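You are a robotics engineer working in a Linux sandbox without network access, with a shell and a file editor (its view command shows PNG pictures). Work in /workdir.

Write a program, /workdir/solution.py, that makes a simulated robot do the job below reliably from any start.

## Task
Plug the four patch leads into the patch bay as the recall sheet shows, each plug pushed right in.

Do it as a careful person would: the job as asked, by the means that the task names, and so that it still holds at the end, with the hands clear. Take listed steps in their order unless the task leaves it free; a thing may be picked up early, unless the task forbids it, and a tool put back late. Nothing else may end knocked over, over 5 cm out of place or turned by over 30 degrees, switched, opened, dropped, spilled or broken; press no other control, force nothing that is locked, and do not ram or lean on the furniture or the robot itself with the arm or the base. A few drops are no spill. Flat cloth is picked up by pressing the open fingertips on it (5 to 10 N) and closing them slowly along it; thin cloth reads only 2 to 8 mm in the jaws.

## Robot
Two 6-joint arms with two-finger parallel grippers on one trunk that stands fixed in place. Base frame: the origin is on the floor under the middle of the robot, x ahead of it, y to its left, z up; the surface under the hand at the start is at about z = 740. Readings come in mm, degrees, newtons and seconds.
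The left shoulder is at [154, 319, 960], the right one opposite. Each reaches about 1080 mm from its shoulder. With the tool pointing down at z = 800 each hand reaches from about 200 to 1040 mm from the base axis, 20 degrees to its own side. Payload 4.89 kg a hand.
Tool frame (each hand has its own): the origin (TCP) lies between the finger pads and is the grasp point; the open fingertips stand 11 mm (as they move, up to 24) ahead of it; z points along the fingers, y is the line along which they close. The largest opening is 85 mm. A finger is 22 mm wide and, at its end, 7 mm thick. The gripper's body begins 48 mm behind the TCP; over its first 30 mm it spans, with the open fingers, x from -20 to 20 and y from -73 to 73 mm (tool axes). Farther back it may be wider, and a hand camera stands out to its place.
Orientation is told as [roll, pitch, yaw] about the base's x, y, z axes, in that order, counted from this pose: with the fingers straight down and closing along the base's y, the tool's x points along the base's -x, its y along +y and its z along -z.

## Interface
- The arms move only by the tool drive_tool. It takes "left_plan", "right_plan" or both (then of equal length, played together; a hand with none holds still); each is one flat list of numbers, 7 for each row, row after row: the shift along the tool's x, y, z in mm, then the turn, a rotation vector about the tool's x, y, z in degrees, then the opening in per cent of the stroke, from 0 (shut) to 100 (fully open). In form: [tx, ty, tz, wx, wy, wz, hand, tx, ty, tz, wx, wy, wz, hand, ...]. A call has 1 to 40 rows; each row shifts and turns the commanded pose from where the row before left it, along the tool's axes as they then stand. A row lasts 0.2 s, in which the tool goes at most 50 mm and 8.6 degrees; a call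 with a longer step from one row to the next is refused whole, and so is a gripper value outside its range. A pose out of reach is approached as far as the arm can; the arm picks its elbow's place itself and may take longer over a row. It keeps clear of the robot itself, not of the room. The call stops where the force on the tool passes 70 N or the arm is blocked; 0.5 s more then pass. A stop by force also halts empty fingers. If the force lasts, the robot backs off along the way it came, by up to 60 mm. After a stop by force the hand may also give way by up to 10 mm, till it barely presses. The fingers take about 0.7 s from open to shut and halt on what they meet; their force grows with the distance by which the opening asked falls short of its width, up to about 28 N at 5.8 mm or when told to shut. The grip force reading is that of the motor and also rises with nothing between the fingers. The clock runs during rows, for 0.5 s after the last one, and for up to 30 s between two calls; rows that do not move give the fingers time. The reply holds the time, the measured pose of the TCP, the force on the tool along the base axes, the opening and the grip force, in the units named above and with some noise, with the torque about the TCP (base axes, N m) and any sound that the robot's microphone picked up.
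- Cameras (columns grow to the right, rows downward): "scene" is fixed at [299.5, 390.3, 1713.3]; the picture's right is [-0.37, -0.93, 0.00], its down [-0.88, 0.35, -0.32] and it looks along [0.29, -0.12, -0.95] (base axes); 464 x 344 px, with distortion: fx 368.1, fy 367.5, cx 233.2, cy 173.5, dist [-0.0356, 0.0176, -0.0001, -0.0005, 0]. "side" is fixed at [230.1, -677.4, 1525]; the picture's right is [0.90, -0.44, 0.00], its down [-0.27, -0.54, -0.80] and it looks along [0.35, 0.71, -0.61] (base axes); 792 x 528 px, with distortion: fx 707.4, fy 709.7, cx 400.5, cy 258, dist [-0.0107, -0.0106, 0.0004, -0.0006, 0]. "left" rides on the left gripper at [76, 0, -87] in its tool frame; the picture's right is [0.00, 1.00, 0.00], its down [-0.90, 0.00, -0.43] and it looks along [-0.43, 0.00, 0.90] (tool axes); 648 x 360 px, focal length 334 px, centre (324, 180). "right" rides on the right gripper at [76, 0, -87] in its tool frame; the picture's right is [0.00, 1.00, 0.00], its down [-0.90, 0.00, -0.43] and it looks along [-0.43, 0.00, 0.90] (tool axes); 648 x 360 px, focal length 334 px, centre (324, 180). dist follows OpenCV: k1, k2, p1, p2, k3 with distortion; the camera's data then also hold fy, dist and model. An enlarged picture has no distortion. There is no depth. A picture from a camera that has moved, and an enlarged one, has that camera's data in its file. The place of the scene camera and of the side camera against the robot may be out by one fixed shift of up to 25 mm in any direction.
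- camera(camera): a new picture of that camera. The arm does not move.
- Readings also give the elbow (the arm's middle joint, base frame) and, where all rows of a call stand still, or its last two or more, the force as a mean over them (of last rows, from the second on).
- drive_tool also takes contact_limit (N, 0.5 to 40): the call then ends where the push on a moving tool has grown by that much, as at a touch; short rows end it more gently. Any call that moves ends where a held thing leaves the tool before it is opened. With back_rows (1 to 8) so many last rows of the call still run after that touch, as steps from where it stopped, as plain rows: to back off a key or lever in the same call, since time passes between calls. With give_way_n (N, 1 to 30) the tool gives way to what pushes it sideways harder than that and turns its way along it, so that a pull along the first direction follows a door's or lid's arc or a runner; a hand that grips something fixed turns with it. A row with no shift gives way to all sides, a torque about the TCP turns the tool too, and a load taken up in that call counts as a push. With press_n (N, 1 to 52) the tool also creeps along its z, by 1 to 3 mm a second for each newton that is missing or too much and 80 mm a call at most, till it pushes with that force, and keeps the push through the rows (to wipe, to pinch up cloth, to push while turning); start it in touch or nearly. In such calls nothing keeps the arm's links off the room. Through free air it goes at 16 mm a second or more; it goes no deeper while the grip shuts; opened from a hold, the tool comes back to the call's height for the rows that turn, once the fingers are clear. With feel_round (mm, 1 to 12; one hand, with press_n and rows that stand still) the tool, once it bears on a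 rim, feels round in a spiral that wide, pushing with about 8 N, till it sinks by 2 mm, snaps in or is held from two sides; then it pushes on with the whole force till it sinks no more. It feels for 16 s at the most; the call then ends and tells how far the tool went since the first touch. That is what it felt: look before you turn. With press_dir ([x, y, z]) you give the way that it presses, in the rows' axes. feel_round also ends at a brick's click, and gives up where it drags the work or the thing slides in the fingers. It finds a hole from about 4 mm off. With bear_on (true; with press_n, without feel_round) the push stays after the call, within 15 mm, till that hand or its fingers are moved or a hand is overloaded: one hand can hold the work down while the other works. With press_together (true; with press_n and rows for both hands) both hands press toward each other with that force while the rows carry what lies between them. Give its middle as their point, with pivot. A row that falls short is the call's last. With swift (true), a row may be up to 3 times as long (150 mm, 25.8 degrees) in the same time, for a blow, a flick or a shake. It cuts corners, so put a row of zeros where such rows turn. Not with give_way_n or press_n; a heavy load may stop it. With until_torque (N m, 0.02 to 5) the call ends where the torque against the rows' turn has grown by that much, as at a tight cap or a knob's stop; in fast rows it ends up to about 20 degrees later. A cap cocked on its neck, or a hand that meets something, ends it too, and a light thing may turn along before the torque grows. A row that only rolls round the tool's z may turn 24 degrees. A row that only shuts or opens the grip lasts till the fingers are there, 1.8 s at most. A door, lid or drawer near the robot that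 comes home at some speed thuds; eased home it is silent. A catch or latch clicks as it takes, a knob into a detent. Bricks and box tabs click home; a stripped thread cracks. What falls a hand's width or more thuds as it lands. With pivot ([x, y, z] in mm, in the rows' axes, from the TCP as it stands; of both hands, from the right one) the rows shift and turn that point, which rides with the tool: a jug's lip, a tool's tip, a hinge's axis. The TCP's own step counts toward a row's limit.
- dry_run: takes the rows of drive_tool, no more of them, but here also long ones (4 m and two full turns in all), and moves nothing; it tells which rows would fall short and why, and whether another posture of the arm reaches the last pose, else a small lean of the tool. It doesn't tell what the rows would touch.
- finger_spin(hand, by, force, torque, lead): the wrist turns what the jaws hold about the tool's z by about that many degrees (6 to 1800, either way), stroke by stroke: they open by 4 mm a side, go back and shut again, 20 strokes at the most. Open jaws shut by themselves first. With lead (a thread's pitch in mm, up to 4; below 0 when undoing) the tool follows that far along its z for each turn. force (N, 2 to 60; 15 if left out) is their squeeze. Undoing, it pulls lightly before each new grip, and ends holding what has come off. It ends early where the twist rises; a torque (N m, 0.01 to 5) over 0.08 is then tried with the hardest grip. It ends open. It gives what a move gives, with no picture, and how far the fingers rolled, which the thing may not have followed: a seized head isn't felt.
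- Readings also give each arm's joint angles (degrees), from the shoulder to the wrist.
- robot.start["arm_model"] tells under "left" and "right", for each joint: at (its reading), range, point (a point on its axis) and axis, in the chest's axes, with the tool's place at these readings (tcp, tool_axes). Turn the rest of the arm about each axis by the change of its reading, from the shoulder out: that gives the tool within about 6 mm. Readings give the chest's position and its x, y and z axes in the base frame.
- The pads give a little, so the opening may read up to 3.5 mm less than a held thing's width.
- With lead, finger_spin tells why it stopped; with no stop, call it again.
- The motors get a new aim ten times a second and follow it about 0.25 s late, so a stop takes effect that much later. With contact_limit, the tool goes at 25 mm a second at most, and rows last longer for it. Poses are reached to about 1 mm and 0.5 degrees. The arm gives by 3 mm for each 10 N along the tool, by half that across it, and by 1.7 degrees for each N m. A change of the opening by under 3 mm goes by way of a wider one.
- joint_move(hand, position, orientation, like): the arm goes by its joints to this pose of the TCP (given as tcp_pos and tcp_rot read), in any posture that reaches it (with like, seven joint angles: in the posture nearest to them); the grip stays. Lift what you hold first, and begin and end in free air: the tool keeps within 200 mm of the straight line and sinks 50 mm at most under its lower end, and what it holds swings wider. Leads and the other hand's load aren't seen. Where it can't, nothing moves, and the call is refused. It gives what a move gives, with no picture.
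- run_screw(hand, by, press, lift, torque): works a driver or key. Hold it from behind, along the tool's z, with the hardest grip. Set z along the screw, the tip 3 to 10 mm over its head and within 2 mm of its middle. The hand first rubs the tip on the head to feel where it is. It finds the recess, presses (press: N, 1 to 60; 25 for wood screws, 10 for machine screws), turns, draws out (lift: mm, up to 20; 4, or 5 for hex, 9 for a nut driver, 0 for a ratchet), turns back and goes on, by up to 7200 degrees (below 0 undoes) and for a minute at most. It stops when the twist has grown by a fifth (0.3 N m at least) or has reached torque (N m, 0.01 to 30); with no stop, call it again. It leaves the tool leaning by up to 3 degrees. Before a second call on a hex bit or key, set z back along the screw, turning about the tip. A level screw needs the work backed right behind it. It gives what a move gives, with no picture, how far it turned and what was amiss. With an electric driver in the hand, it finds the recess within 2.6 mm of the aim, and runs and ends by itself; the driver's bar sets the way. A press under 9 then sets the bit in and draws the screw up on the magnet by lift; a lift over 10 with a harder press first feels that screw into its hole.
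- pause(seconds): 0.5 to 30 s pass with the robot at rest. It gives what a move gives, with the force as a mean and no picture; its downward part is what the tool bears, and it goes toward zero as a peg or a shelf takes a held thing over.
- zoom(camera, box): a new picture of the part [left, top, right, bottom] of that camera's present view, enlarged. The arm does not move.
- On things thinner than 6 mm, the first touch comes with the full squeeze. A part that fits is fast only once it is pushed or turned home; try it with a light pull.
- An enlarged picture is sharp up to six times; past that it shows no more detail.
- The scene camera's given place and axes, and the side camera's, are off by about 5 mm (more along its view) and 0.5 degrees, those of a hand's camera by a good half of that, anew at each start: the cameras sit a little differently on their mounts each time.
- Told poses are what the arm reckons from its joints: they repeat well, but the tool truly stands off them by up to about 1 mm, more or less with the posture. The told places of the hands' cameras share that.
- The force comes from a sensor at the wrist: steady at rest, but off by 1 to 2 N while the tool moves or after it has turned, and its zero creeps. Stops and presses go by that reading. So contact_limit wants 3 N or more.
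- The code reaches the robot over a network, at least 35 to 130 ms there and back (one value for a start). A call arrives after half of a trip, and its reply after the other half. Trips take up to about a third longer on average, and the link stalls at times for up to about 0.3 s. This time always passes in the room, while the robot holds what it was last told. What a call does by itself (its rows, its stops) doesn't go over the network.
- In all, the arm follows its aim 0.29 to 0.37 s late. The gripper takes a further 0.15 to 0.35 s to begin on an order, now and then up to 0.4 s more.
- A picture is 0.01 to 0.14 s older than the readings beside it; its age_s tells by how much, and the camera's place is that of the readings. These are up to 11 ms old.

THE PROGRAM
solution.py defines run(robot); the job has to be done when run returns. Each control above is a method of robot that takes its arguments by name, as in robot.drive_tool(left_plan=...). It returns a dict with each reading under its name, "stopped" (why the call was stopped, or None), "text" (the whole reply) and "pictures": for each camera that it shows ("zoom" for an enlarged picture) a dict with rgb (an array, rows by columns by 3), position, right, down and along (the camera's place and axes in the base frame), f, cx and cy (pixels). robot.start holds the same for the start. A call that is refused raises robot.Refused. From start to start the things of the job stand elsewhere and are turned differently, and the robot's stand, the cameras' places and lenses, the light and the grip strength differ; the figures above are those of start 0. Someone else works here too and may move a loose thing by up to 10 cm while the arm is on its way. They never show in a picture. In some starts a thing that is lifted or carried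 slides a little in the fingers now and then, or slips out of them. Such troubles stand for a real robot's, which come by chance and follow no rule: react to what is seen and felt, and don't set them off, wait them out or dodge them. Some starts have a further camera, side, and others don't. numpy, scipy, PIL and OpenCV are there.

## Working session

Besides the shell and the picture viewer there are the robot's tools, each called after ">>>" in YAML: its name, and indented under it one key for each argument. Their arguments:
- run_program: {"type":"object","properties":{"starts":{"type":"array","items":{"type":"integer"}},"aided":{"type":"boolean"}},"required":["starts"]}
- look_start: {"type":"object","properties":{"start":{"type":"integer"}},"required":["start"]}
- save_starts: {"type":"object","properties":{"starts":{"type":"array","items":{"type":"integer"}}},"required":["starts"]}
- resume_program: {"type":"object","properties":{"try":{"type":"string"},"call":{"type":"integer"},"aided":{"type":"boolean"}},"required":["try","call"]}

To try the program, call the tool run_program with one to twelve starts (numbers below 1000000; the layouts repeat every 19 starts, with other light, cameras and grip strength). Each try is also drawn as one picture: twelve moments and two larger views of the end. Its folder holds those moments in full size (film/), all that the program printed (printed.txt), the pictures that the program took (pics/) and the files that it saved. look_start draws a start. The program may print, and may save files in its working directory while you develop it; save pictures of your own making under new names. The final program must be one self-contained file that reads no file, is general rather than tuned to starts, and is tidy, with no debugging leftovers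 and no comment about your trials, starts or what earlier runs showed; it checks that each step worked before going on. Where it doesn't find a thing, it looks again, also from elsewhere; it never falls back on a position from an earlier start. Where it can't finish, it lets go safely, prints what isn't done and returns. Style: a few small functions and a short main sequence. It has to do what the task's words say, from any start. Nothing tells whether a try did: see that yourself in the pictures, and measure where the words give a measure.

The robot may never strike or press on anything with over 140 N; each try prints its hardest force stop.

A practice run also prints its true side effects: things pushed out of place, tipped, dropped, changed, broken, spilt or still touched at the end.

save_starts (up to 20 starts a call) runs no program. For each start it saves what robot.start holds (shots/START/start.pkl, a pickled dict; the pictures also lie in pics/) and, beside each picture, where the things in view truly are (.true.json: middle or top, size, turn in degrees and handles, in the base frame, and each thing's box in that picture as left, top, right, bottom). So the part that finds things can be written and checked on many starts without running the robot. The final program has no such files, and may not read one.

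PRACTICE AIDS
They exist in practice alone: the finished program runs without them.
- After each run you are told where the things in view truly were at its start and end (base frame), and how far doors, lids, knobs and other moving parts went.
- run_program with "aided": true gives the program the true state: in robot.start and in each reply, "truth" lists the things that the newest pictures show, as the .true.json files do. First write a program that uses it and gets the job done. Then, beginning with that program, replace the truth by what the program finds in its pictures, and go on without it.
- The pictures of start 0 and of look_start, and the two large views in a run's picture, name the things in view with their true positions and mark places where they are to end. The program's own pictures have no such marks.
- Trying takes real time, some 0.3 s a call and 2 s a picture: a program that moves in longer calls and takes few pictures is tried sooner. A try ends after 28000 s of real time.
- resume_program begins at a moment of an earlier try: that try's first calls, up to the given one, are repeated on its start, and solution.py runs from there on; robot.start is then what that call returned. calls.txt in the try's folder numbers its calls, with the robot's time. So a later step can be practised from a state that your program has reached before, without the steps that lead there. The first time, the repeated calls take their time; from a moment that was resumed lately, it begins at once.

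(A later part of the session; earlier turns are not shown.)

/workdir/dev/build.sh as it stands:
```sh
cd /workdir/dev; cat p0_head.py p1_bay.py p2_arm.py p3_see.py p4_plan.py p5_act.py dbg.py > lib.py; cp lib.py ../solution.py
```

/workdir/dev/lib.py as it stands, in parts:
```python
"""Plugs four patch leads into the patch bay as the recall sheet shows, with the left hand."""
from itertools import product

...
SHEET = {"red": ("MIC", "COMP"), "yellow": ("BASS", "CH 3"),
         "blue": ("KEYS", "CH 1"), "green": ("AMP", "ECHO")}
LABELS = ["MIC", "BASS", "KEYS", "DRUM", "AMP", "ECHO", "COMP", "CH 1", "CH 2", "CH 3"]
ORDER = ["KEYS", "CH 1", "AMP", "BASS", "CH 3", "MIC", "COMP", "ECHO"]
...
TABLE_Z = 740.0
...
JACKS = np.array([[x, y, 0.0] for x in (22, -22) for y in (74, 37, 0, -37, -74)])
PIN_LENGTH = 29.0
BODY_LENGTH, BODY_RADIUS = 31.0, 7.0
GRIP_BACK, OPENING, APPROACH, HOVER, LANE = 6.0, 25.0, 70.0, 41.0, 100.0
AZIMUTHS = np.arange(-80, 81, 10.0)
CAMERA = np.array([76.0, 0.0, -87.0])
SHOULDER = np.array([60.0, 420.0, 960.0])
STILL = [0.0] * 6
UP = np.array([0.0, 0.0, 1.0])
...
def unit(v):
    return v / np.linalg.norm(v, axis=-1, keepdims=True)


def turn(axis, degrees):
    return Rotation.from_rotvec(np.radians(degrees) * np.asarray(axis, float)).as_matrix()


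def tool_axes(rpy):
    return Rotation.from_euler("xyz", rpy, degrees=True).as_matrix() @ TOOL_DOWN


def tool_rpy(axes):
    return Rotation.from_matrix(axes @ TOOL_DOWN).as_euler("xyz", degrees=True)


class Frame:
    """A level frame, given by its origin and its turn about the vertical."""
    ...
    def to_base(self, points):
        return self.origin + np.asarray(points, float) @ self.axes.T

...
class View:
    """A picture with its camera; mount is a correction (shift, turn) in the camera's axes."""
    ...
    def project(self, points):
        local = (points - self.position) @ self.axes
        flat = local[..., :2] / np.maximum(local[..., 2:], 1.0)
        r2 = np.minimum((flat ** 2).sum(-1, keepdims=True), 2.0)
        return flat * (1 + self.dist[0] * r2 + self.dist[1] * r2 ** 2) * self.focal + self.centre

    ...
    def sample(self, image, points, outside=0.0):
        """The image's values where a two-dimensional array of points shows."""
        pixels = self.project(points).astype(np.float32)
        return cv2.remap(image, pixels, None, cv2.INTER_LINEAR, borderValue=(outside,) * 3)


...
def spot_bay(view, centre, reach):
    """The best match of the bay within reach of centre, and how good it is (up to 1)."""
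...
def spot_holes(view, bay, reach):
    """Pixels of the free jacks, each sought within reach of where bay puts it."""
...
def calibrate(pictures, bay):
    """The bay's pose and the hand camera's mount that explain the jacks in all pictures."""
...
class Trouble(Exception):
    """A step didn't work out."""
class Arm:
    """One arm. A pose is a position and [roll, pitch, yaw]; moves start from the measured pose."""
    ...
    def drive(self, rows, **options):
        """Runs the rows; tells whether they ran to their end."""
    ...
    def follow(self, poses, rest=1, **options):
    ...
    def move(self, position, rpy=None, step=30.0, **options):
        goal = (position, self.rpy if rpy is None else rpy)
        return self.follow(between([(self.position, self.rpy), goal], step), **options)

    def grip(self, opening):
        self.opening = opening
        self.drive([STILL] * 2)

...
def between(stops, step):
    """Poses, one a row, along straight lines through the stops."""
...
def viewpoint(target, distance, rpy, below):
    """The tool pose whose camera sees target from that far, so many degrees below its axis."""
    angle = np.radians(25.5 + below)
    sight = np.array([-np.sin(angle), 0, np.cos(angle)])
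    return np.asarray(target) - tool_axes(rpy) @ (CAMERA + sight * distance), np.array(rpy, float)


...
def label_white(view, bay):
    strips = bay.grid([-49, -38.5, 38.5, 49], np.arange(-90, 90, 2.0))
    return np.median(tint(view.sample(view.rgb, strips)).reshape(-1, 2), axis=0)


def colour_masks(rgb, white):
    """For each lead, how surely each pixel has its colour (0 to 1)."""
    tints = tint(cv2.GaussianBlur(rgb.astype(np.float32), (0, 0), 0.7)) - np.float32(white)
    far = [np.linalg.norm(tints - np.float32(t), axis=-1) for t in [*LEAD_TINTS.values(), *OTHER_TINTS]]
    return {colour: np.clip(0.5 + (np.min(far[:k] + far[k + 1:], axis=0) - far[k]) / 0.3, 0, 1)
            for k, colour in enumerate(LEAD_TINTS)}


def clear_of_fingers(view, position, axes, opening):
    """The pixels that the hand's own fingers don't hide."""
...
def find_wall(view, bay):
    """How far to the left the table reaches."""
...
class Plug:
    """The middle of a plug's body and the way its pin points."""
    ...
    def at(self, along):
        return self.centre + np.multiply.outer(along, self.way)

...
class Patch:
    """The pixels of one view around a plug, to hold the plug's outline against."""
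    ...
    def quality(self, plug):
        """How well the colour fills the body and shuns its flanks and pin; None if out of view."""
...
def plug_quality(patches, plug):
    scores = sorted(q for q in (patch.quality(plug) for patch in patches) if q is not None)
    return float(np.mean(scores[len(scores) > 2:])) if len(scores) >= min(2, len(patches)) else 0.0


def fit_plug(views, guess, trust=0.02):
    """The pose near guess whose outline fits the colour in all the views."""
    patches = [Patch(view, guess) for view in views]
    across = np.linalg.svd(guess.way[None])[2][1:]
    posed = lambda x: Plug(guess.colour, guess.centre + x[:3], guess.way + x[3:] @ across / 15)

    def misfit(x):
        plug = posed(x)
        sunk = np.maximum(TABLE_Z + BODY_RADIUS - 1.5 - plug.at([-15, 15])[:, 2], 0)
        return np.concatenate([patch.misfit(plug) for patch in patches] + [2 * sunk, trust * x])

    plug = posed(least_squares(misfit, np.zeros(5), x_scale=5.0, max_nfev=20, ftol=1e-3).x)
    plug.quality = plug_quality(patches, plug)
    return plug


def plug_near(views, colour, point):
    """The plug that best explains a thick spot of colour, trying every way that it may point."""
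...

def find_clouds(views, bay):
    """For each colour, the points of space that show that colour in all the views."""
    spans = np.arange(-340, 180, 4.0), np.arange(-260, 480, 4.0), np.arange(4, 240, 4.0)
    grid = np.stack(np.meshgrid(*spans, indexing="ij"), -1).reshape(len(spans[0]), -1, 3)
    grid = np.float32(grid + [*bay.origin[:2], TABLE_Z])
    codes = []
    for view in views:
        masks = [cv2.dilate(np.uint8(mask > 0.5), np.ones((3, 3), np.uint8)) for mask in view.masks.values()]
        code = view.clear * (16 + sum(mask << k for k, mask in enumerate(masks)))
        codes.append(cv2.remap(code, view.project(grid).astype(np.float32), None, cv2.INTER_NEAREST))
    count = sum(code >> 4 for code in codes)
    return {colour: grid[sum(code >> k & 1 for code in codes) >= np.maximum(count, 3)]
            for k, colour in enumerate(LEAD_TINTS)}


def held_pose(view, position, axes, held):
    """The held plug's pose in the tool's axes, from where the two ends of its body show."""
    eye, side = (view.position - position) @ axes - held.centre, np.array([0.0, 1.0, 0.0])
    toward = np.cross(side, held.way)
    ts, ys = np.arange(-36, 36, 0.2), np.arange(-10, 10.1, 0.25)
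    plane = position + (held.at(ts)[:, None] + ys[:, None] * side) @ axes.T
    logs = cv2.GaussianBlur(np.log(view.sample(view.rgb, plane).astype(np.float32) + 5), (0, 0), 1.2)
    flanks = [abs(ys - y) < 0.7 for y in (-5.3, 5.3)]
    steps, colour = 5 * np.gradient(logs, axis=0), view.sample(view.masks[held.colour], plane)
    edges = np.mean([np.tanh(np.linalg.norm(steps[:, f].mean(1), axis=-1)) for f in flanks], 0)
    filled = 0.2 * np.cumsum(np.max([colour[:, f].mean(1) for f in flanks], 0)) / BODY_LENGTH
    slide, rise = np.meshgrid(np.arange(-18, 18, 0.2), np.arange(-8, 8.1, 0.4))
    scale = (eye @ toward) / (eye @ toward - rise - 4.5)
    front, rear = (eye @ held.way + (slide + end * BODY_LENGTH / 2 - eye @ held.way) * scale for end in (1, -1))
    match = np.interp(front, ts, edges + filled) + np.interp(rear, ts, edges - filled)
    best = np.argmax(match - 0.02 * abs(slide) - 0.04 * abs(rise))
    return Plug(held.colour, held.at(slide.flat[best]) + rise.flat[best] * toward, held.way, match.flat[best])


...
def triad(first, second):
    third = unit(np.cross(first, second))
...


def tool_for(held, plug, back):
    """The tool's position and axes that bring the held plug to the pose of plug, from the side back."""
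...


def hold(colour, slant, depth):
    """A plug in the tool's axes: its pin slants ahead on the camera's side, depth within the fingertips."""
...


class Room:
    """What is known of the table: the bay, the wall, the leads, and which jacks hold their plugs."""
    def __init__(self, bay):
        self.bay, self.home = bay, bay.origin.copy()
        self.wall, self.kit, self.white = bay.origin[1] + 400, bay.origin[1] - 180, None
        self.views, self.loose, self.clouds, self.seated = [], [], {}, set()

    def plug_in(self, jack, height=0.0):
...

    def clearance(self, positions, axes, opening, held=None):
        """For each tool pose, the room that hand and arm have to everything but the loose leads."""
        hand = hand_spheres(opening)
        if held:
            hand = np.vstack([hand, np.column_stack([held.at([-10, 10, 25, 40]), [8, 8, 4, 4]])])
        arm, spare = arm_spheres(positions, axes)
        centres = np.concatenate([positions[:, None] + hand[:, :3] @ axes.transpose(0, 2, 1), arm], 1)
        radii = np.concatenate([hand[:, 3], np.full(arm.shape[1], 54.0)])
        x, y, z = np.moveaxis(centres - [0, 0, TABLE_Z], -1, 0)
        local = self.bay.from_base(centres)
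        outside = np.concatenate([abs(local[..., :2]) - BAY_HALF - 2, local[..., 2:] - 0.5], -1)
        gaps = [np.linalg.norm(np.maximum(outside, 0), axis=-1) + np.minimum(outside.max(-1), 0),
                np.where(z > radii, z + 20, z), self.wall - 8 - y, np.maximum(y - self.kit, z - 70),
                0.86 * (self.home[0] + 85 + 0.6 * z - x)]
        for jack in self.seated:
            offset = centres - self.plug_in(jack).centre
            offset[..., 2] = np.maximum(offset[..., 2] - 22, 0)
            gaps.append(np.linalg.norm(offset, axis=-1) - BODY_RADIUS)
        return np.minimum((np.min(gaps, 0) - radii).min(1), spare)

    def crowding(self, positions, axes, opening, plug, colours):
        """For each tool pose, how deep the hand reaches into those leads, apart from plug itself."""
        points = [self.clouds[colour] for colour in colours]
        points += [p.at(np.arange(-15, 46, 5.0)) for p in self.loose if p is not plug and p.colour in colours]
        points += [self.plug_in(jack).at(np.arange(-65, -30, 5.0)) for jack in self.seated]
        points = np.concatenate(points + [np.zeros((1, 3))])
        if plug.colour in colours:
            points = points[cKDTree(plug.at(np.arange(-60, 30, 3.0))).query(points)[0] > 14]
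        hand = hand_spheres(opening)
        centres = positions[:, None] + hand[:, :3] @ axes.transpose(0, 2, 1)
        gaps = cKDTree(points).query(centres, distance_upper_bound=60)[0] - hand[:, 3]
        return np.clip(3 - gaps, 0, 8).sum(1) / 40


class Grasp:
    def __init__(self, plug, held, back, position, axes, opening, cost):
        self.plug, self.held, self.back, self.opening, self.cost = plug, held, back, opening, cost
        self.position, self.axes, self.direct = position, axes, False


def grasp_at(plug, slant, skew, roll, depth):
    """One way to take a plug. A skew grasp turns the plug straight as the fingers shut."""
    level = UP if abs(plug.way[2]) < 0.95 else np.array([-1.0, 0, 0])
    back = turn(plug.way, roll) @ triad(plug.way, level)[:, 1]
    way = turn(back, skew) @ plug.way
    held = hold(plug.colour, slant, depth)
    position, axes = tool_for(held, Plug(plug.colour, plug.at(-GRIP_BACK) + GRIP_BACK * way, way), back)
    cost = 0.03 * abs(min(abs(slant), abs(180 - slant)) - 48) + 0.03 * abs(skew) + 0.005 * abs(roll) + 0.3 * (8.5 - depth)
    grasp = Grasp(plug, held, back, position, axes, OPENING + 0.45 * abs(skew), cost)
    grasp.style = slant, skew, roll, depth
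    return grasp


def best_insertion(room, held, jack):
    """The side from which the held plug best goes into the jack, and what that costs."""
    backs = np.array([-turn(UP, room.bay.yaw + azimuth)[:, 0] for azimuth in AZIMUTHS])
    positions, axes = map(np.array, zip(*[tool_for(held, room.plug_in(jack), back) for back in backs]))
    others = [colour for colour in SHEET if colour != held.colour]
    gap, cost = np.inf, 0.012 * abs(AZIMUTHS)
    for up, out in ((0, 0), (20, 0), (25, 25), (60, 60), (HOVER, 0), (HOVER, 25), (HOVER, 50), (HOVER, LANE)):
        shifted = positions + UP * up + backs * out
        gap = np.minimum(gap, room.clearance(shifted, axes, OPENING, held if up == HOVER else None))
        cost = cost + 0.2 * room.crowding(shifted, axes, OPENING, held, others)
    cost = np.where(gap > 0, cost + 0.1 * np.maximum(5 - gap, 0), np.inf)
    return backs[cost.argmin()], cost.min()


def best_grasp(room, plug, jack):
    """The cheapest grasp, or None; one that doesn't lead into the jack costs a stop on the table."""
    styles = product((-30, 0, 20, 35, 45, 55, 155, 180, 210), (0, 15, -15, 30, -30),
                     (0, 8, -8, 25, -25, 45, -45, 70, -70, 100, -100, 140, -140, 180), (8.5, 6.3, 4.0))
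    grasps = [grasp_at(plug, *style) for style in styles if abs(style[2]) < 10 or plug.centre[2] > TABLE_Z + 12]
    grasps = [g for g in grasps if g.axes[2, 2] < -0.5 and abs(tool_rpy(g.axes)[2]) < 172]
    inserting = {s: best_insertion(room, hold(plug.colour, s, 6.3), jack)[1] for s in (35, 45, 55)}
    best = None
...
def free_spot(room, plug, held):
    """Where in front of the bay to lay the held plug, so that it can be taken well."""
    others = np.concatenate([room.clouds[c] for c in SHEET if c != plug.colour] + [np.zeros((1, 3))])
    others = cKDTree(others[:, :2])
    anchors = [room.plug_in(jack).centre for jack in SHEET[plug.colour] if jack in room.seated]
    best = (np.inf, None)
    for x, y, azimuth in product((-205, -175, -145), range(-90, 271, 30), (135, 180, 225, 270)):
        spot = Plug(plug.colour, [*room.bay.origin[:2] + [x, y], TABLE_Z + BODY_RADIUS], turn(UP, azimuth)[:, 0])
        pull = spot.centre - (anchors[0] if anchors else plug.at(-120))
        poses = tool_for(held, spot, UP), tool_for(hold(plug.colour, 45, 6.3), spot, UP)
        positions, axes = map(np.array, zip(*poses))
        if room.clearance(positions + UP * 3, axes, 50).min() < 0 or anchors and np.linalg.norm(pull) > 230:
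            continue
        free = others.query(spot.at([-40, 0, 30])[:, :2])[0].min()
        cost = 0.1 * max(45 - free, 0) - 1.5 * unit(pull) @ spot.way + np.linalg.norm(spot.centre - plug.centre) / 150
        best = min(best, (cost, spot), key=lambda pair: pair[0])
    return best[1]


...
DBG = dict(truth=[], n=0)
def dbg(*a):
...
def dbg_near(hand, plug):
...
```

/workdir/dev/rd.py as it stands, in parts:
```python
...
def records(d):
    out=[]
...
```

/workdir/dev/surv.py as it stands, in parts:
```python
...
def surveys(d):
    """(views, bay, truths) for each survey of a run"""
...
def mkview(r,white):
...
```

```bash
cd /workdir/dev; cp -r . ../dev_backup_009 2>/dev/null; python3 - <<'E'
s=open('p0_head.py').read()
s=s.replace("from itertools import product","from collections import Counter\nfrom itertools import groupby, product")
s=s.replace("GRIP_BACK, OPENING, APPROACH, HOVER, LANE = 6.0, 25.0, 70.0, 41.0, 100.0\n","GRIP_BACK, OPENING, APPROACH, HOVER, LANE = 6.0, 25.0, 70.0, 41.0, 100.0\nLOOPS_Z, GENTLE = 950.0, 9\n")
open('p0_head.py','w').write(s)

s=open('p1_bay.py').read()
s+='''

def refit_bay(views, bay):
    """The pose near bay that puts the free jacks where they show, and how often each of them shows."""
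    seen = [(view, holes) for view in views if (holes := spot_holes(view, bay, 6))]
    posed = lambda x: Frame(bay.origin + [x[0], x[1], 0], bay.yaw + x[2])

    def misfit(x):
        jacks = posed(x).to_base(JACKS)
        return np.concatenate([(v.project(jacks[list(h)]) - list(h.values())).ravel() for v, h in seen] + [0.1 * x])

    fit = least_squares(misfit, np.zeros(3), loss="soft_l1", f_scale=0.7)
    return posed(fit.x), Counter(LABELS[k] for _, holes in seen for k in holes)
'''
open('p1_bay.py','w').write(s)

s=open('p3_see.py').read()
s=s.replace('''        return np.concatenate([patch.misfit(plug) for patch in patches] + [2 * sunk, trust * x])
''','''        propped = 3 * np.tanh((plug.at([BODY_LENGTH / 2 + PIN_LENGTH])[:, 2] - TABLE_Z - 1.2) / 3) * (guess.way[2] < -0.25)
        return np.concatenate([patch.misfit(plug) for patch in patches] + [2 * sunk, propped, 0.02 * x])
''').replace("def fit_plug(views, guess, trust=0.02):","def fit_plug(views, guess):")
s=s.replace('''    return float(np.mean(scores[len(scores) > 2:])) if len(scores) >= min(2, len(patches)) else 0.0
''','''    if len(scores) < min(2, len(patches)):
        return 0.0
    return float(np.mean(scores[len(scores) > 2:])) - max(plug.way[2] - 0.4, 0)
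''')
a=s.index('def find_clouds'); b=s.index('def held_pose')
s=s[:a]+'''def find_clouds(views, centre):
    """For each colour: the points that show it in all views, and points rated by their likeness to a plug."""
    spans = np.arange(-360, 160, 4.0), np.arange(-260, 480, 4.0), np.arange(3, 200, 4.0)
    grid = np.stack(np.meshgrid(*spans, indexing="ij"), -1).reshape(len(spans[0]), -1, 3)
    grid = np.float32(grid + [*centre[:2], TABLE_Z])
    pixels = [view.project(grid).astype(np.float32) for view in views]
    clear = np.array([cv2.remap(v.clear, p, None, cv2.INTER_NEAREST) for v, p in zip(views, pixels)], bool)
    clouds, spots = {}, {}
    for colour in SHEET:
        masks = [cv2.dilate(np.uint8(view.masks[colour] > 0.5), None) for view in views]
        inside = clear * np.array([cv2.remap(cv2.distanceTransform(mask, cv2.DIST_L2, 3), p, None, cv2.INTER_LINEAR)
                                   for mask, p in zip(masks, pixels)])
        shown = (inside > 0.5).sum(0)
        clouds[colour], points = grid[shown >= np.maximum(clear.sum(0), 3)], grid[shown >= 3]
        scales = np.array([(points - view.position) @ view.axes[:, 2] / view.focal[0] for view in views])
        radii = np.sort(BODY_RADIUS - abs((inside[:, shown >= 3] - 1) * scales - BODY_RADIUS), 0)
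        spots[colour] = points, 0.1 * radii[0] + 0.9 * radii[1:].mean(0) - 2.0 * (points[:, 1] < centre[1] - 165)
    return clouds, spots


def find_plugs(views, colour, spots, known, doubted):
    """The plugs of one lead apart from the known ones; a closer look showed none at the doubted places."""
    (points, rating), found, done = spots, [], [np.zeros(3)]
    for _ in range(8):
        done += [point for plug in known + found for point in plug.at(np.arange(-25, 20, 3.0))]
        rating = np.where(cKDTree(done).query(points)[0] > 14, rating, 0)
        if len(known) + sum(plug.quality > 0.88 for plug in found) >= 2 or rating.max(initial=0) < 3:
            break
        done.append(points[rating.argmax()])
        plug = plug_near(views, colour, done[-1])
        plug.quality -= 0.12 * sum(np.linalg.norm(plug.centre - place) < 12 for place in doubted)
        if plug.quality > 0.7 and all(np.linalg.norm(plug.centre - other.centre) > 10 for other in known + found):
            found.append(plug)
    return sorted(found, key=lambda plug: -plug.quality)[:2 - len(known)]


def trace_cable(views, plug, steps):
    """Points along the cable, 6 mm apart, from the plug's end on."""
    images = [cv2.GaussianBlur(np.where(v.clear, v.masks[plug.colour], 0.4), (0, 0), 1.0) for v in views]
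    bends = 0.2 * np.array(list(product((-1, 0, 1), repeat=3)))
    paths, scores = plug.at([-22.0, -28.0])[None], np.zeros(1)
    for _ in range(steps):
        ahead = paths[:, -1:] + 6 * unit(unit(paths[:, -1:] - paths[:, -2:-1]) + bends)
        gains = sum(view.sample(image, ahead) for view, image in zip(views, images)) - 9 * (ahead[..., 2] < TABLE_Z)
        total, ahead = (scores[:, None] + gains - (bends ** 2).sum(1)).ravel(), ahead.reshape(-1, 3)
        order = np.argsort(-total)
        best = order[np.sort(np.unique(np.round(ahead[order] / 1.5), axis=0, return_index=True)[1])[:150]]
        paths, scores = np.concatenate([paths[best // len(bends)], ahead[best, None]], 1), total[best]
    return paths[0]


def standing_height(views, home):
    """How far a plug in its jack stands above home; None where it doesn't show."""
    raised = lambda height: Plug(home.colour, home.at(-height), home.way)
    patches = [Patch(view, raised(8)) for view in views]
    height = min(np.arange(-4, 26, 0.5), key=lambda h: sum((p.misfit(raised(h)) ** 2).sum() for p in patches))
    dbg("standing", home.colour, height, round(plug_quality(patches, raised(height)), 2))
    return height if plug_quality(patches, raised(height)) > 0.6 else None


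'''+s[b:]
open('p3_see.py','w').write(s)

s=open('p4_plan.py').read()
s=s.replace('''        self.views, self.loose, self.clouds, self.seated = [], [], {}, set()
''','''        self.views, self.loose, self.clouds = [], [], {}
        self.filled, self.seated, self.mishaps, self.doubted = set(), set(), [], []
''').replace("for jack in self.seated","for jack in self.filled").replace("if jack in room.seated]","if jack in room.filled]")
s=s.replace('''        return np.clip(3 - gaps, 0, 8).sum(1) / 40
''','''        return np.clip(3 - gaps, 0, 8).sum(1) / 40

    def bad_luck(self, positions, axes):
        """For each tool pose, how often something went wrong at one like it."""
        return sum((np.linalg.norm(positions - p, axis=1) < 30) & ((axes * a).sum((1, 2)) > 2.8) for p, a in self.mishaps)
''')
s=s.replace("gap, cost = np.inf, 0.012 * abs(AZIMUTHS)","gap, cost = np.inf, 0.012 * abs(AZIMUTHS) + room.bad_luck(positions + UP * HOVER, axes)")
a=s.index('class Grasp'); 
s=s[:a]+'''class Grasp:
    """One way to take a plug, or a piece of its cable. A skew grasp turns it straight as the fingers shut."""

    def __init__(self, part, slant, skew, roll, depth):
        level = UP if abs(part.way[2]) < 0.95 else np.array([-1.0, 0, 0])
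        self.back = turn(part.way, roll) @ triad(part.way, level)[:, 1]
        way = turn(self.back, skew) @ part.way
        self.held = hold(part.colour, slant, depth)
        straight = Plug(part.colour, part.at(-GRIP_BACK) + GRIP_BACK * way, way)
        self.position, self.axes = tool_for(self.held, straight, self.back)
        self.plug, self.style, self.direct, self.on_cable = part, (slant, skew, roll, depth), False, False
        self.opening = OPENING + 0.45 * abs(skew) + 6 * (depth > 10)
        self.cost = (0.03 * abs(min(abs(slant), abs(180 - slant)) - 48) + 0.03 * abs(skew) + 0.005 * abs(roll)
                     + 0.3 * (8.5 - depth))


def best_insertion(room, held, jack):
    """The side from which the held plug best goes into the jack, and what that costs."""
    backs = np.array([-turn(UP, room.bay.yaw + azimuth)[:, 0] for azimuth in AZIMUTHS])
    positions, axes = map(np.array, zip(*[tool_for(held, room.plug_in(jack), back) for back in backs]))
    others = [colour for colour in SHEET if colour != held.colour]
    gap, cost = np.inf, 0.012 * abs(AZIMUTHS) + room.bad_luck(positions + UP * HOVER, axes)
    for up, out in ((0, 0), (20, 0), (25, 25), (60, 60), (HOVER, 0), (HOVER, 25), (HOVER, 50), (HOVER, LANE)):
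        shifted = positions + UP * up + backs * out
        gap = np.minimum(gap, room.clearance(shifted, axes, OPENING, held if up == HOVER else None))
        cost = cost + 0.2 * room.crowding(shifted, axes, OPENING, held, others)
    cost = np.where(gap > 0, cost + 0.1 * np.maximum(5 - gap, 0), np.inf)
    return backs[cost.argmin()], cost.min()


def free_grasps(room, part, skews, depths):
    """The grasps that hand and arm have room for, with what stands in their way added to their cost."""
    rolls = (0, 8, -8) + (25, -25, 45, -45, 70, -70, 100, -100, 140, -140, 180) * (int(part.centre[2]) > TABLE_Z + 12)
    grasps = [Grasp(part, *style) for style in product((-30, 0, 20, 35, 45, 55, 155, 180, 210), skews, rolls, depths)]
    grasps = [g for g in grasps if g.axes[2, 2] < -0.5 and abs(tool_rpy(g.axes)[2]) < 172]
    for opening, group in groupby(sorted(grasps, key=lambda g: g.opening), key=lambda g: g.opening):
        group = list(group)
        positions, axes, backs = (np.array([getattr(g, k) for g in group]) for k in ("position", "axes", "back"))
        gaps = np.min([room.clearance(positions + backs * d, axes, opening) for d in (0, 30, APPROACH)], 0)
        costs = 2 * room.bad_luck(positions, axes) + 0.1 * np.maximum(5 - gaps, 0)
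        for distance, share in ((0, 1.0), (20, 0.3), (50, 0.3)):
            costs += share * room.crowding(positions + backs * distance, axes, opening, part, SHEET)
        for grasp, gap, cost in zip(group, gaps, costs):
            if gap > 0:
                grasp.cost += cost
                yield grasp


def cable_grasps(room, plug):
    """Grasps on the cable, by which to draw out a plug that the fingers can't get at."""
    path = trace_cable(room.views, plug, 26)
    for k in range(3, 26, 3):
        piece = Plug(plug.colour, np.maximum(path[k], UP * (TABLE_Z + 3)), path[k - 2] - path[k + 2])
        for grasp in free_grasps(room, piece, (0,), (14.0, 7.0, 2.5)):
            grasp.held = Plug(plug.colour, (plug.centre - grasp.position) @ grasp.axes, plug.way @ grasp.axes)
            grasp.plug, grasp.on_cable, grasp.cost = plug, True, grasp.cost + 8 + 0.1 * k
            yield grasp


def best_grasp(room, plug, jack):
    """The cheapest grasp, or None; one that doesn't lead into the jack costs a stop on the table."""
    inserting = {s: best_insertion(room, hold(plug.colour, s, 6.3), jack)[1] for s in (35, 45, 55)}
    grasps = list(free_grasps(room, plug, (0, 15, -15, 30, -30), (8.5, 6.3, 4.0)))
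    for grasp in grasps:
        onward = inserting.get(grasp.style[0], np.inf) if grasp.style[3] > 5 else np.inf
        grasp.direct = onward < np.inf
        grasp.cost += 0.5 * min(onward, 5) if grasp.direct else 5
    if all(grasp.cost > 8 for grasp in grasps):
        grasps += cable_grasps(room, plug)
    return min(grasps, key=lambda grasp: grasp.cost, default=None)


def free_spot(room, held, now):
    """Where in front of the bay to lay the held plug, so that it can be taken well."""
    others = cKDTree(np.concatenate([room.clouds[c][:, :2] for c in SHEET if c != held.colour] + [np.zeros((1, 2))]))
    anchors = [room.plug_in(jack).centre for jack in SHEET[held.colour] if jack in room.filled]

    def cost(spot):
        pull = spot.centre - (anchors[0] if anchors else now.at(-120))
        poses = tool_for(held, spot, UP), tool_for(hold(held.colour, 45, 6.3), spot, UP)
        positions, axes = map(np.array, zip(*poses))
        cramped = max(-room.clearance(positions + UP * 3, axes, 40).min(), 0)
        taut = max(np.linalg.norm(pull) - 230, 0) if anchors else 0
        free = others.query(spot.at([-40, 0, 30])[:, :2])[0].min()
        return (cramped + 0.3 * taut + 0.1 * max(45 - free, 0) - 1.5 * unit(pull) @ spot.way
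                + np.linalg.norm(spot.centre - now.centre) / 150)

    places = product((-205, -175, -145), range(-120, 271, 30), (135, 180, 225, 270))
    return min((Plug(held.colour, [*room.bay.origin[:2] + [x, y], TABLE_Z + BODY_RADIUS], turn(UP, azimuth)[:, 0])
                for x, y, azimuth in places), key=cost)


def settled(plug):
    """A plug that lies almost flat on the table does lie flat."""
    if abs(plug.centre[2] - TABLE_Z - BODY_RADIUS) < 2.5 and abs(plug.way[2]) < 0.18:
        return Plug(plug.colour, [*plug.centre[:2], TABLE_Z + BODY_RADIUS], plug.way * [1, 1, 0], plug.quality)
    return plug


def next_job(room):
    """The jack to fill next and the grasp for it. A front jack waits for the one behind it."""
    waiting, best = [], (np.inf, None, None)
    for colour, jacks in SHEET.items():
        for jack in [jack for jack in jacks if jack not in room.filled][:1]:
            behind = LABELS[LABELS.index(jack) % 5]
            early = behind != jack and behind in ORDER and behind not in room.seated
            waiting.append((3 * ORDER.index(jack) + 40 * early, colour, jack))
    for delay, colour, jack in sorted(waiting):
        for plug in room.loose:
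            if plug.colour == colour and delay < best[0] and (grasp := best_grasp(room, settled(plug), jack)):
                best = min(best, (delay + 0.25 * grasp.cost + 4 * (1 - plug.quality), jack, grasp), key=lambda job: job[0])
                dbg("  option", plug, jack, grasp.style, grasp.direct, grasp.on_cable, round(grasp.cost, 2))
    return best[1:]
'''
open('p4_plan.py','w').write(s)
E
cat > p5_act.py <<'E'


# ---------------------------------------------------------------- moving and looking

def path_clearance(room, poses, opening, held=None):
    positions, axes = np.array([p for p, _ in poses]), np.array([tool_axes(r) for _, r in poses])
    return room.clearance(positions, axes, opening, held).min()


def travel(hand, room, position, rpy, level=1010.0, held=None):
    """Takes the hand to a pose, crossing the table no lower than level, and gently among the leads."""
    start, goal = (hand.position, hand.rpy), (np.asarray(position, float), np.asarray(rpy, float))
    routes = []
    for inward in (0.0, 0.5, 1.0):
        raised = [(p + max(level - p[2], 0) * np.array([-inward, -0.2 * inward, 1]), r) for p, r in (start, goal)]
        front = np.array([room.home[0] - 210, room.home[1] + 40, level])
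        for via in ([], [(front, (start[1] + goal[1]) / 2)], [(front, start[1]), (front, goal[1])]):
            routes.append(between([start, raised[0], *via, raised[1], goal], 30.0 if held else 45.0))
    route = max(routes, key=lambda poses: min(path_clearance(room, poses, hand.width, held), 0.0))
    dbg("travel", 0 if route is routes[0] else "detour", round(path_clearance(room, route, hand.width, held), 1))
    for low, poses in groupby(route, key=lambda pose: bool(room.views) and pose[0][2] < LOOPS_Z):
        if not hand.follow(list(poses), rest=2, **{"contact_limit": GENTLE} if low else {}):
            raise Trouble("the hand was stopped on its way")


def look(hand, room, box=None):
    view = hand.look(box)
    view.masks = colour_masks(view.rgb, room.white)
    view.clear = clear_of_fingers(view, hand.position, hand.axes, hand.width)
    return view


def go_and_see(hand, room, target, distance, rpy, below=-10.0):
    """Aims the camera at target, from a place nearer to the robot where that is out of reach."""
    position, rpy = viewpoint(target, distance, rpy, below)
    for _ in range(30):
        if path_clearance(room, [(position, rpy)], hand.opening) > 5:
            break
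        position = position - [8, 0, 3]
    travel(hand, room, position, rpy, level=1010.0 if room.views else position[2])


def find_bay(robot, hand):
    """Finds the bay and sets the hand camera right by its jacks."""
    bay, score = spot_bay(View(robot.start["pictures"]["scene"]), [750, 200], 350)
    hand.move([*hand.position[:2], 1070], [0, 0, 0])
    for x, y in ((650, 180), (780, 180), (700, 0), (700, 300), (720, 160)):
        if score < 0.6:
            hand.move(*viewpoint([x, y, TABLE_Z], 520, [0, 0, 0], -10.0), rest=2)
            bay, score = spot_bay(hand.look(), [x, y], 250)
        if score < 0.6:
            continue
        room, pictures = Room(bay), []
        for distance, rpy in ((300, [0, 0, 0]), (200, [0, 10, -60]), (200, [0, -20, 0]), (200, [0, 10, 60])):
            go_and_see(hand, room, bay.origin, distance, np.add(rpy, [0, 0, bay.yaw]), 8.0)
            pictures.append(hand.look().picture)
        result, score = calibrate(pictures, bay), 0.0
        if result:
            room, hand.mount = Room(result[0]), result[1]
            room.white = label_white(View(pictures[0], hand.mount), room.bay)
            return room
    return None


def follow_bay(room):
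    """Notes whether the bay has been moved, and which of its jacks show empty."""
    spotted, score = max((spot_bay(view, room.bay.origin, 130) for view in room.views[1::2]), key=lambda s: s[1])
    bay, empty = refit_bay(room.views, spotted if score > 0.33 else room.bay)
    if empty and np.linalg.norm(bay.to_base(JACKS) - room.bay.to_base(JACKS), axis=1).max() > 5:
        dbg("BAY MOVED", room.bay.origin, room.bay.yaw, "->", bay.origin, bay.yaw)
        room.bay = bay
    dbg("bay", round(score, 2), bay.origin - room.bay.origin, round(bay.yaw - room.bay.yaw, 1), dict(empty))
    room.filled -= {jack for jack in empty if empty[jack] > 1}
    room.seated &= room.filled


def survey(hand, room, yaw):
    """Looks at the table from four sides and notes where the bay and the leads are."""
    views = []
    for x, y, distance, pitch, roll in ((-90, 60, 500, -22, 0), (-85, 50, 530, 0, 20),
                                        (-70, 70, 470, 14, 0), (-85, 170, 520, 0, 0)):
        go_and_see(hand, room, [*room.home[:2] + [x, y], TABLE_Z], distance, [roll, pitch, yaw])
        if hand.opening:
            hand.grip(0.0)
        views.append(look(hand, room))
    first, room.views = not room.views, views
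    follow_bay(room)
    room.clouds, spots = find_clouds(views, room.home)
    room.loose = [plug for colour, jacks in SHEET.items() for plug in find_plugs(
        views, colour, spots[colour], [room.plug_in(jack) for jack in jacks if jack in room.filled], room.doubted)]
    if first:
        room.wall = find_wall(views[-1], room.bay)
        room.kit = min([room.kit] + [plug.centre[1] - 40 for plug in room.loose])
    dbg_survey(hand, room)


def inspect(hand, room):
    """Looks at the plugs from low down, and doubts those that stand too high."""
    views = []
    for yaw in (-25, 25):
        go_and_see(hand, room, room.bay.origin + UP * 15, 300, [0, -30, room.bay.yaw + yaw], -5.0)
        views.append(look(hand, room))
    room.seated -= {jack for jack in ORDER if (standing_height(views, room.plug_in(jack)) or 0) > 4}


# ---------------------------------------------------------------- handling a plug

def let_go(hand, way):
    hand.grip(OPENING)
    if not hand.move(hand.position + way, step=20.0, contact_limit=GENTLE):
        raise Trouble("the hand got caught as it drew back")


def back_off(hand):
    """Sets down what the hand holds and draws back, by whichever way is free."""
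    if not hand.opening and hand.width > 1.5:
        hand.move([*hand.position[:2], min(hand.position[2], TABLE_Z + 30)], step=10.0, contact_limit=4)
    hand.grip(max(OPENING, hand.width))
    for way in (-hand.axes[:, 2], [-1, 0, 0], UP, [0, 1, 0], [0, -1, 0]):
        if hand.move(hand.position + 60 * np.array(way), step=20.0, contact_limit=GENTLE):
            return


def confirm(hand, room, grasp):
    """The grasp set right by a close look at the plug."""
    view = look(hand, room)
    plug = fit_plug(room.views + [view, view], grasp.plug)
    dbg("close look", grasp.plug, "->", plug, Patch(view, plug).quality(plug), "true", dbg_near(hand, plug))
    if (Patch(view, plug).quality(plug) or 0) < 0.6:
        room.doubted.append(grasp.plug.centre)
        raise Trouble("the plug isn't where it was seen")
    return Grasp(settled(plug), *grasp.style)


def pick(hand, room, grasp):
    """Takes the plug and lifts it; gives its pose in the tool's axes."""
    room.mishaps.append((grasp.position, grasp.axes))
    hand.opening = grasp.opening
    travel(hand, room, grasp.position + grasp.back * APPROACH, tool_rpy(grasp.axes))
    least, most = (1.5, 9.5) if grasp.on_cable else (11.5, 16.5)
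    grasp = grasp if grasp.on_cable else confirm(hand, room, grasp)
    poses = between([(hand.position, hand.rpy), (grasp.position + grasp.back * 8, tool_rpy(grasp.axes))], 15.0)
    if not hand.follow(poses, contact_limit=GENTLE):
        raise Trouble("something lies in the way to the plug")
    hand.move(grasp.position, tool_rpy(grasp.axes), step=4.0, contact_limit=6)
    hand.grip(0.0)
    lift = UP if grasp.plug.centre[2] > room.bay.origin[2] else unit(grasp.back + UP)
    if not (least < hand.width < most and hand.move(hand.position + lift * APPROACH, step=15.0, contact_limit=14)):
        raise Trouble("the plug didn't come up with the fingers")
    room.mishaps.pop()
    return grasp.held


def lay_down(hand, room, held):
    spot = free_spot(room, held, Plug(held.colour, hand.position + hand.axes @ held.centre, hand.axes @ held.way))
    dbg("lay down at", spot)
    position, axes = tool_for(held, spot, UP)
    travel(hand, room, position + UP * 20, tool_rpy(axes), 840.0, held)
    hand.move(position, step=4.0, contact_limit=6)
    let_go(hand, UP * APPROACH)


def press(hand, force, rows, **options):
    """Presses straight down; tells whether the plug was heard to snap in."""
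    hand.heard = ""
    hand.drive([STILL] * rows, press_n=force, press_dir=(-hand.axes[2]).tolist(), **options)
    return "snap" in hand.heard


def sticks(hand):
    """Whether the held plug resists a light pull."""
    press(hand, 1, 5)
    return hand.width > 11.5 and not hand.move(hand.position + UP * 10, step=2.0, contact_limit=5)


def aim(hand, room, jack):
    """Whether the jack shows empty; sets the bay right by it where it shows a little off."""
    view, index = look(hand, room), LABELS.index(jack)
    holes = spot_holes(view, room.bay, 8)
    if index in holes:
        ray = view.ray(holes[index])
        shift = view.position + ray * (room.bay.origin[2] - view.position[2]) / ray[2] - room.bay.to_base(JACKS[index])
        dbg("aim", shift, len(holes))
        room.bay = Frame(room.bay.origin + shift * (np.linalg.norm(shift) > 1.5), room.bay.yaw)
    return index in holes


def enter(hand, room, held, jack, back):
    """From over the jack, pushes the held plug in and lets go of it; tells whether it went in."""
    seen = held_pose(look(hand, room, [180, 160, 468, 320]), hand.position, hand.axes, held)
    dbg("in hand: expected", held, "seen", seen)
    position, axes = tool_for(seen if seen.quality > 1.8 else held, room.plug_in(jack, PIN_LENGTH + 3), back)
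    hand.move(position, tool_rpy(axes), step=8.0, contact_limit=GENTLE)
    snapped = press(hand, 17, 5, feel_round=6)
    if not snapped and not sticks(hand):
        return False
    snapped = snapped or press(hand, 18, 10)
    dbg("pressed", hand.position - position + UP * 32, snapped)
    room.filled.add(jack)
    let_go(hand, -hand.axes[:, 2] * 110)
    if (standing_height([look(hand, room)], room.plug_in(jack)) or 0) < 4 and snapped:
        room.seated.add(jack)
    return True


def insert(hand, room, held, jack):
    """Carries the held plug to the jack and puts it in. Where that fails, the plug is still held."""
    back, cost = best_insertion(room, held, jack)
    dbg("insert", jack, "back", back * 100, cost)
    position, axes = tool_for(held, room.plug_in(jack, HOVER), back)
    rpy, lane = tool_rpy(axes), position + back * LANE
    room.mishaps.append((position, axes))
    travel(hand, room, lane, rpy, 845.0, held)
    if hand.move(position, rpy, step=15.0, contact_limit=GENTLE) and aim(hand, room, jack):
        if enter(hand, room, held, jack, back):
            room.mishaps.pop()
            return True
        hand.move(position, rpy, step=8.0, contact_limit=14)
    dbg("TROUBLE no entry")
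    if hand.width < 11.5 or not hand.move(lane, rpy, step=15.0, contact_limit=GENTLE):
        raise Trouble("the plug was lost at the jack")
    return False


def push_home(hand, room, jack):
    """Takes a plug that stands in its jack by the neck, and pushes on the end of its body."""
    home = room.plug_in(jack)
    way = hold(home.colour, 50, 0.0).way
    held = Plug(home.colour, [9, 0, 22] + (BODY_LENGTH / 2 + 5) * way, way)
    room.filled.remove(jack)
    back, cost = best_insertion(room, held, jack)
    room.filled.add(jack)
    dbg("JOB push home", jack, back * 100, cost)
    if cost == np.inf:
        raise Trouble("there is no room to push the plug home")
    position, axes = tool_for(held, home, back)
    hand.opening = OPENING
    travel(hand, room, position - axes[:, 2] * 80, tool_rpy(axes))
    height = standing_height([look(hand, room)], home) or 0
    hand.move(position + UP * max(height, 0), step=10.0, contact_limit=GENTLE)
    hand.grip(0.0)
    there = hand.width > 3
    if there:
        press(hand, 24, 12)
    else:
        room.filled.remove(jack)
    let_go(hand, -hand.axes[:, 2] * 110)
    if there and (standing_height([look(hand, room)], home) or 0) < 4:
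        room.seated.add(jack)


# ---------------------------------------------------------------- the job

def work(hand, room):
    """Does the next thing that is left to do; tells whether it found any."""
    if room.filled - room.seated:
        push_home(hand, room, min(room.filled - room.seated, key=ORDER.index))
        return True
    jack, grasp = next_job(room)
    if grasp:
        dbg("JOB", jack, grasp.plug, grasp.style, grasp.direct, grasp.on_cable, round(grasp.cost, 1))
        held = pick(hand, room, grasp)
        if not (grasp.direct and insert(hand, room, held, jack)):
            lay_down(hand, room, held)
    return bool(grasp)


def run(robot):
    hand = Arm(robot, "left")
    Arm(robot, "right").move([400, -380, 1120], [0, 0, 0])
    room, setbacks = find_bay(robot, hand), 0
    if not room:
        print("Not done: the patch bay wasn't found.")
        return
    for _ in range(20):
        try:
            survey(hand, room, (0, -30, 30)[setbacks % 3])
            if len(room.seated) == len(ORDER):
                inspect(hand, room)
            if len(room.seated) == len(ORDER) or setbacks > 7:
                break
            setbacks += not work(hand, room)
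        except (Trouble, robot.Refused) as trouble:
            dbg("TROUBLE", trouble)
            setbacks += 1
            back_off(hand)
    hand.move(hand.position + [-80, 0, 0], contact_limit=GENTLE)
    hand.move([*hand.position[:2], 1080], contact_limit=GENTLE)
    missing = [jack for jack in ORDER if jack not in room.seated]
    print("Not done: no plug is home in " + ", ".join(missing) if missing else "All four leads are plugged in.")
E
cat >> dbg.py <<'E'
def dbg_survey(hand, room):
    T = []
    for tr in DBG['recent'][-4:][::-1]:
        T += [(t['name'][0], np.array(t['centre'])) for t in tr if t['name'].endswith(' plug') and all(np.linalg.norm(np.array(t['centre']) - q) > 4 for _, q in T)]
    err = lambda p: min([np.linalg.norm(p.at(8.5) - q) for c, q in T if c == p.colour[0]] + [99])
    dbg("SURVEY wall", round(room.wall), "kit", round(room.kit), sorted(room.seated), sorted(room.filled - room.seated), ' '.join(f"{p.colour[0]}{p.quality * 100:.0f}" + (f"(e{err(p):.0f})" if T and err(p) > 6 else '') for p in room.loose), 'missing', 8 - len(room.filled) - len(room.loose))
    dbg("   loose", room.loose)
E
sh build.sh; python3 -c "import lib"; grep -n "back, cost = best_insertion" -B2 -A2 p5_act.py | head; python3 -m pyflakes lib.py 2>/dev/null | head
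```

```text
206-def insert(hand, room, held, jack):
207-    """Carries the held plug to the jack and puts it in. Where that fails, the plug is still held."""
208:    back, cost = best_insertion(room, held, jack)
209-    dbg("insert", jack, "back", back * 100, cost)
210-    position, axes = tool_for(held, room.plug_in(jack, HOVER), back)
--
229-    held = Plug(home.colour, [9, 0, 22] + (BODY_LENGTH / 2 + 5) * way, way)
230-    room.filled.remove(jack)
231:    back, cost = best_insertion(room, held, jack)
232-    room.filled.add(jack)
```

```bash
cd /workdir/dev; cat > t15.py <<'E'
from surv import *
import time,lib
lib.dbg=lambda *a: print(*a)
def state(d,k,filled):
    R,bay,white,S=surveys('../runs/'+d); ns=S[k]
    room=Room(bay); room.white=white; room.wall=578; room.views=[mkview(R[n-1],white) for n in ns]; room.filled=set(filled); room.seated=set(filled)
    t0=time.time(); follow_bay(room); room.clouds,spots=find_clouds(room.views,room.home)
    room.loose=[plug for colour, jacks in SHEET.items() for plug in find_plugs(room.views, colour, spots[colour], [room.plug_in(jack) for jack in jacks if jack in room.filled], room.doubted)]
    print(room.loose,time.time()-t0); return room
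if __name__=='__main__':
  for d,k,f in (('009_start13',1,['KEYS']),('009_start13',2,['KEYS','AMP']),('009_start13',0,[])):
    room=state(d,k,f); t0=time.time()
    jack,g=next_job(room); print(jack,g.position,tool_rpy(g.axes),g.held,time.time()-t0)
    now=Plug(g.held.colour,g.position+UP*70+g.axes@g.held.centre,g.axes@g.held.way)
    spot=free_spot(room,g.held,now); p,a=tool_for(g.held,spot,UP); print(spot,p,tool_rpy(a),time.time()-t0, room.plug_in('KEYS'))
E
python3 t15.py; rm -f log.txt
```

```text
bay 0.68 [ 0.1  0.1 -0.1] 0.0 {'MIC': 3, 'BASS': 3, 'DRUM': 4, 'AMP': 4, 'ECHO': 4, 'CH 1': 4, 'CH 2': 4, 'CH 3': 4, 'COMP': 3}
[<red [808.9 289.6 746.7] [-100.   -3.    5.] q0.99>, <red [808.3 337.7 746.9] [-99.  -5.   9.] q0.96>, <yellow [731.4 516.9 747.4] [-98. -13. -12.] q0.93>, <yellow [741.8 469.9 747.8] [-98. -13. -13.] q0.92>, <blue [801.1  74.3 750.3] [ 17. -97. -18.] q0.99>, <green [755.  112.3 764.4] [-75. -51. -43.] q1.00>, <green [764.9 162.1 769. ] [-72.  32. -61.] q0.99>] 5.779508352279663
  option <blue [801.1  74.3 750.3] [ 17. -97. -18.] q0.99> CH 1 (45, 0, 45, 14.0) False True 9.07
CH 1 [778.8 227.9 832.6] [-28.3 -11.8  21.7] <blue [ 52.1 -98.1 136.1] [ 23. -78.  58.] q1.00> 2.1770002841949463
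<blue [706.1  16.6 747. ] [  -0. -100.    0.] q1.00> [728.2 184.2 794.8] [-34.3   9.5  13.6] 2.3055570125579834 <blue [872.4 142.3 805.6] [  -0.   -0. -100.] q1.00>
bay 0.69 [ 0.   0.1 -0.1] 0.0 {'MIC': 3, 'BASS': 3, 'DRUM': 2, 'ECHO': 4, 'COMP': 4, 'CH 1': 4, 'CH 2': 3, 'CH 3': 4}
[<red [808.1 337.6 747.2] [-100.   -4.    7.] q0.97>, <red [808.7 289.7 746.6] [-100.   -3.    7.] q0.96>, <yellow [741.1 469.3 748.3] [-98. -17.  -5.] q0.94>, <yellow [731.1 516.5 747.8] [-99. -12. -12.] q0.94>, <blue [800.4  73.8 750.4] [ 11. -99.  -3.] q1.00>, <green [784.3 109.2 783.4] [-82.  11. -56.] q1.00>] 4.219941854476929
  option <blue [800.4  73.8 750.4] [ 11. -99.  -3.] q1.00> CH 1 (45, 0, 25, 14.0) False True 9.0
CH 1 [778.4 222.9 834.1] [-15.9  -7.5  37.7] <blue [  84.  -106.4  106.6] [ 52. -83.  20.] q1.00> 2.155371904373169
<blue [676.1  46.6 747. ] [-71. -71.   0.] q1.00> [795.1 144.7 824.2] [ -9.9   6.2 -13.5] 2.2902088165283203 <blue [872.4 142.3 805.6] [  -0.   -0. -100.] q1.00>
bay 0.85 [ 0.1  0.  -0.1] -0.0 {'MIC': 3, 'BASS': 3, 'KEYS': 4, 'DRUM': 4, 'AMP': 4, 'ECHO': 4, 'COMP': 4, 'CH 1': 4, 'CH 2': 4, 'CH 3': 4}
[<red [808.  337.4 747.6] [-100.   -4.    8.] q0.98>, <red [809.  289.6 747. ] [-100.   -2.    5.] q0.97>, <yellow [740.9 469.3 748.4] [-98. -14. -11.] q0.95>, <yellow [731.8 516.4 748.3] [-98. -12. -13.] q0.87>, <blue [680.2  80.2 746.5] [  -2. -100.    1.] q1.00>, <blue [729.2  78.6 746.3] [  -2. -100.   -2.] q0.98>, <green [618.4  -2.9 746.3] [-31. -95.  -1.] q1.00>, <green [664.1 -17.3 746.5] [-32. -95.   3.] q1.00>] 8.305498838424683
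  option <blue [680.2  80.2 746.5] [  -2. -100.    1.] q1.00> KEYS (45, 0, 0, 6.3) True False 0.75
  option <blue [729.2  78.6 746.3] [  -2. -100.   -2.] q0.98> KEYS (45, 0, 0, 6.3) True False 0.88
KEYS [680.5  95.4 765.4] [ 0.  45.  88.7] <blue [-2.3  0.  23.8] [71.  0. 71.] q1.00> 0.6539921760559082
<blue [646.1 256.6 747. ] [-71.  71.   0.] q1.00> [656.8 245.9 765.4] [  0.  45. -45.] 0.7837507724761963 <blue [872.4 142.3 805.6] [  -0.   -0. -100.] q1.00>
```

```bash
cd /workdir; cat > dev/sum.sh <<'E'
for d in "$@"; do echo "== $d: $(tail -n 3 $d/printed.txt | cut -c1-200)"; grep 'JOB\|TROUBLE\|pressed.*False\|lay down\|MOVED\|missing [1-9]\|(e[0-9]' $d/log.txt | sed 's/ \+/ /g; s/SURVEY wall [0-9]* kit [-0-9]* \[.*\] \[.*\] /  seen /' | cut -c1-${W:-110}; done
E
```

```text
(no output)
```

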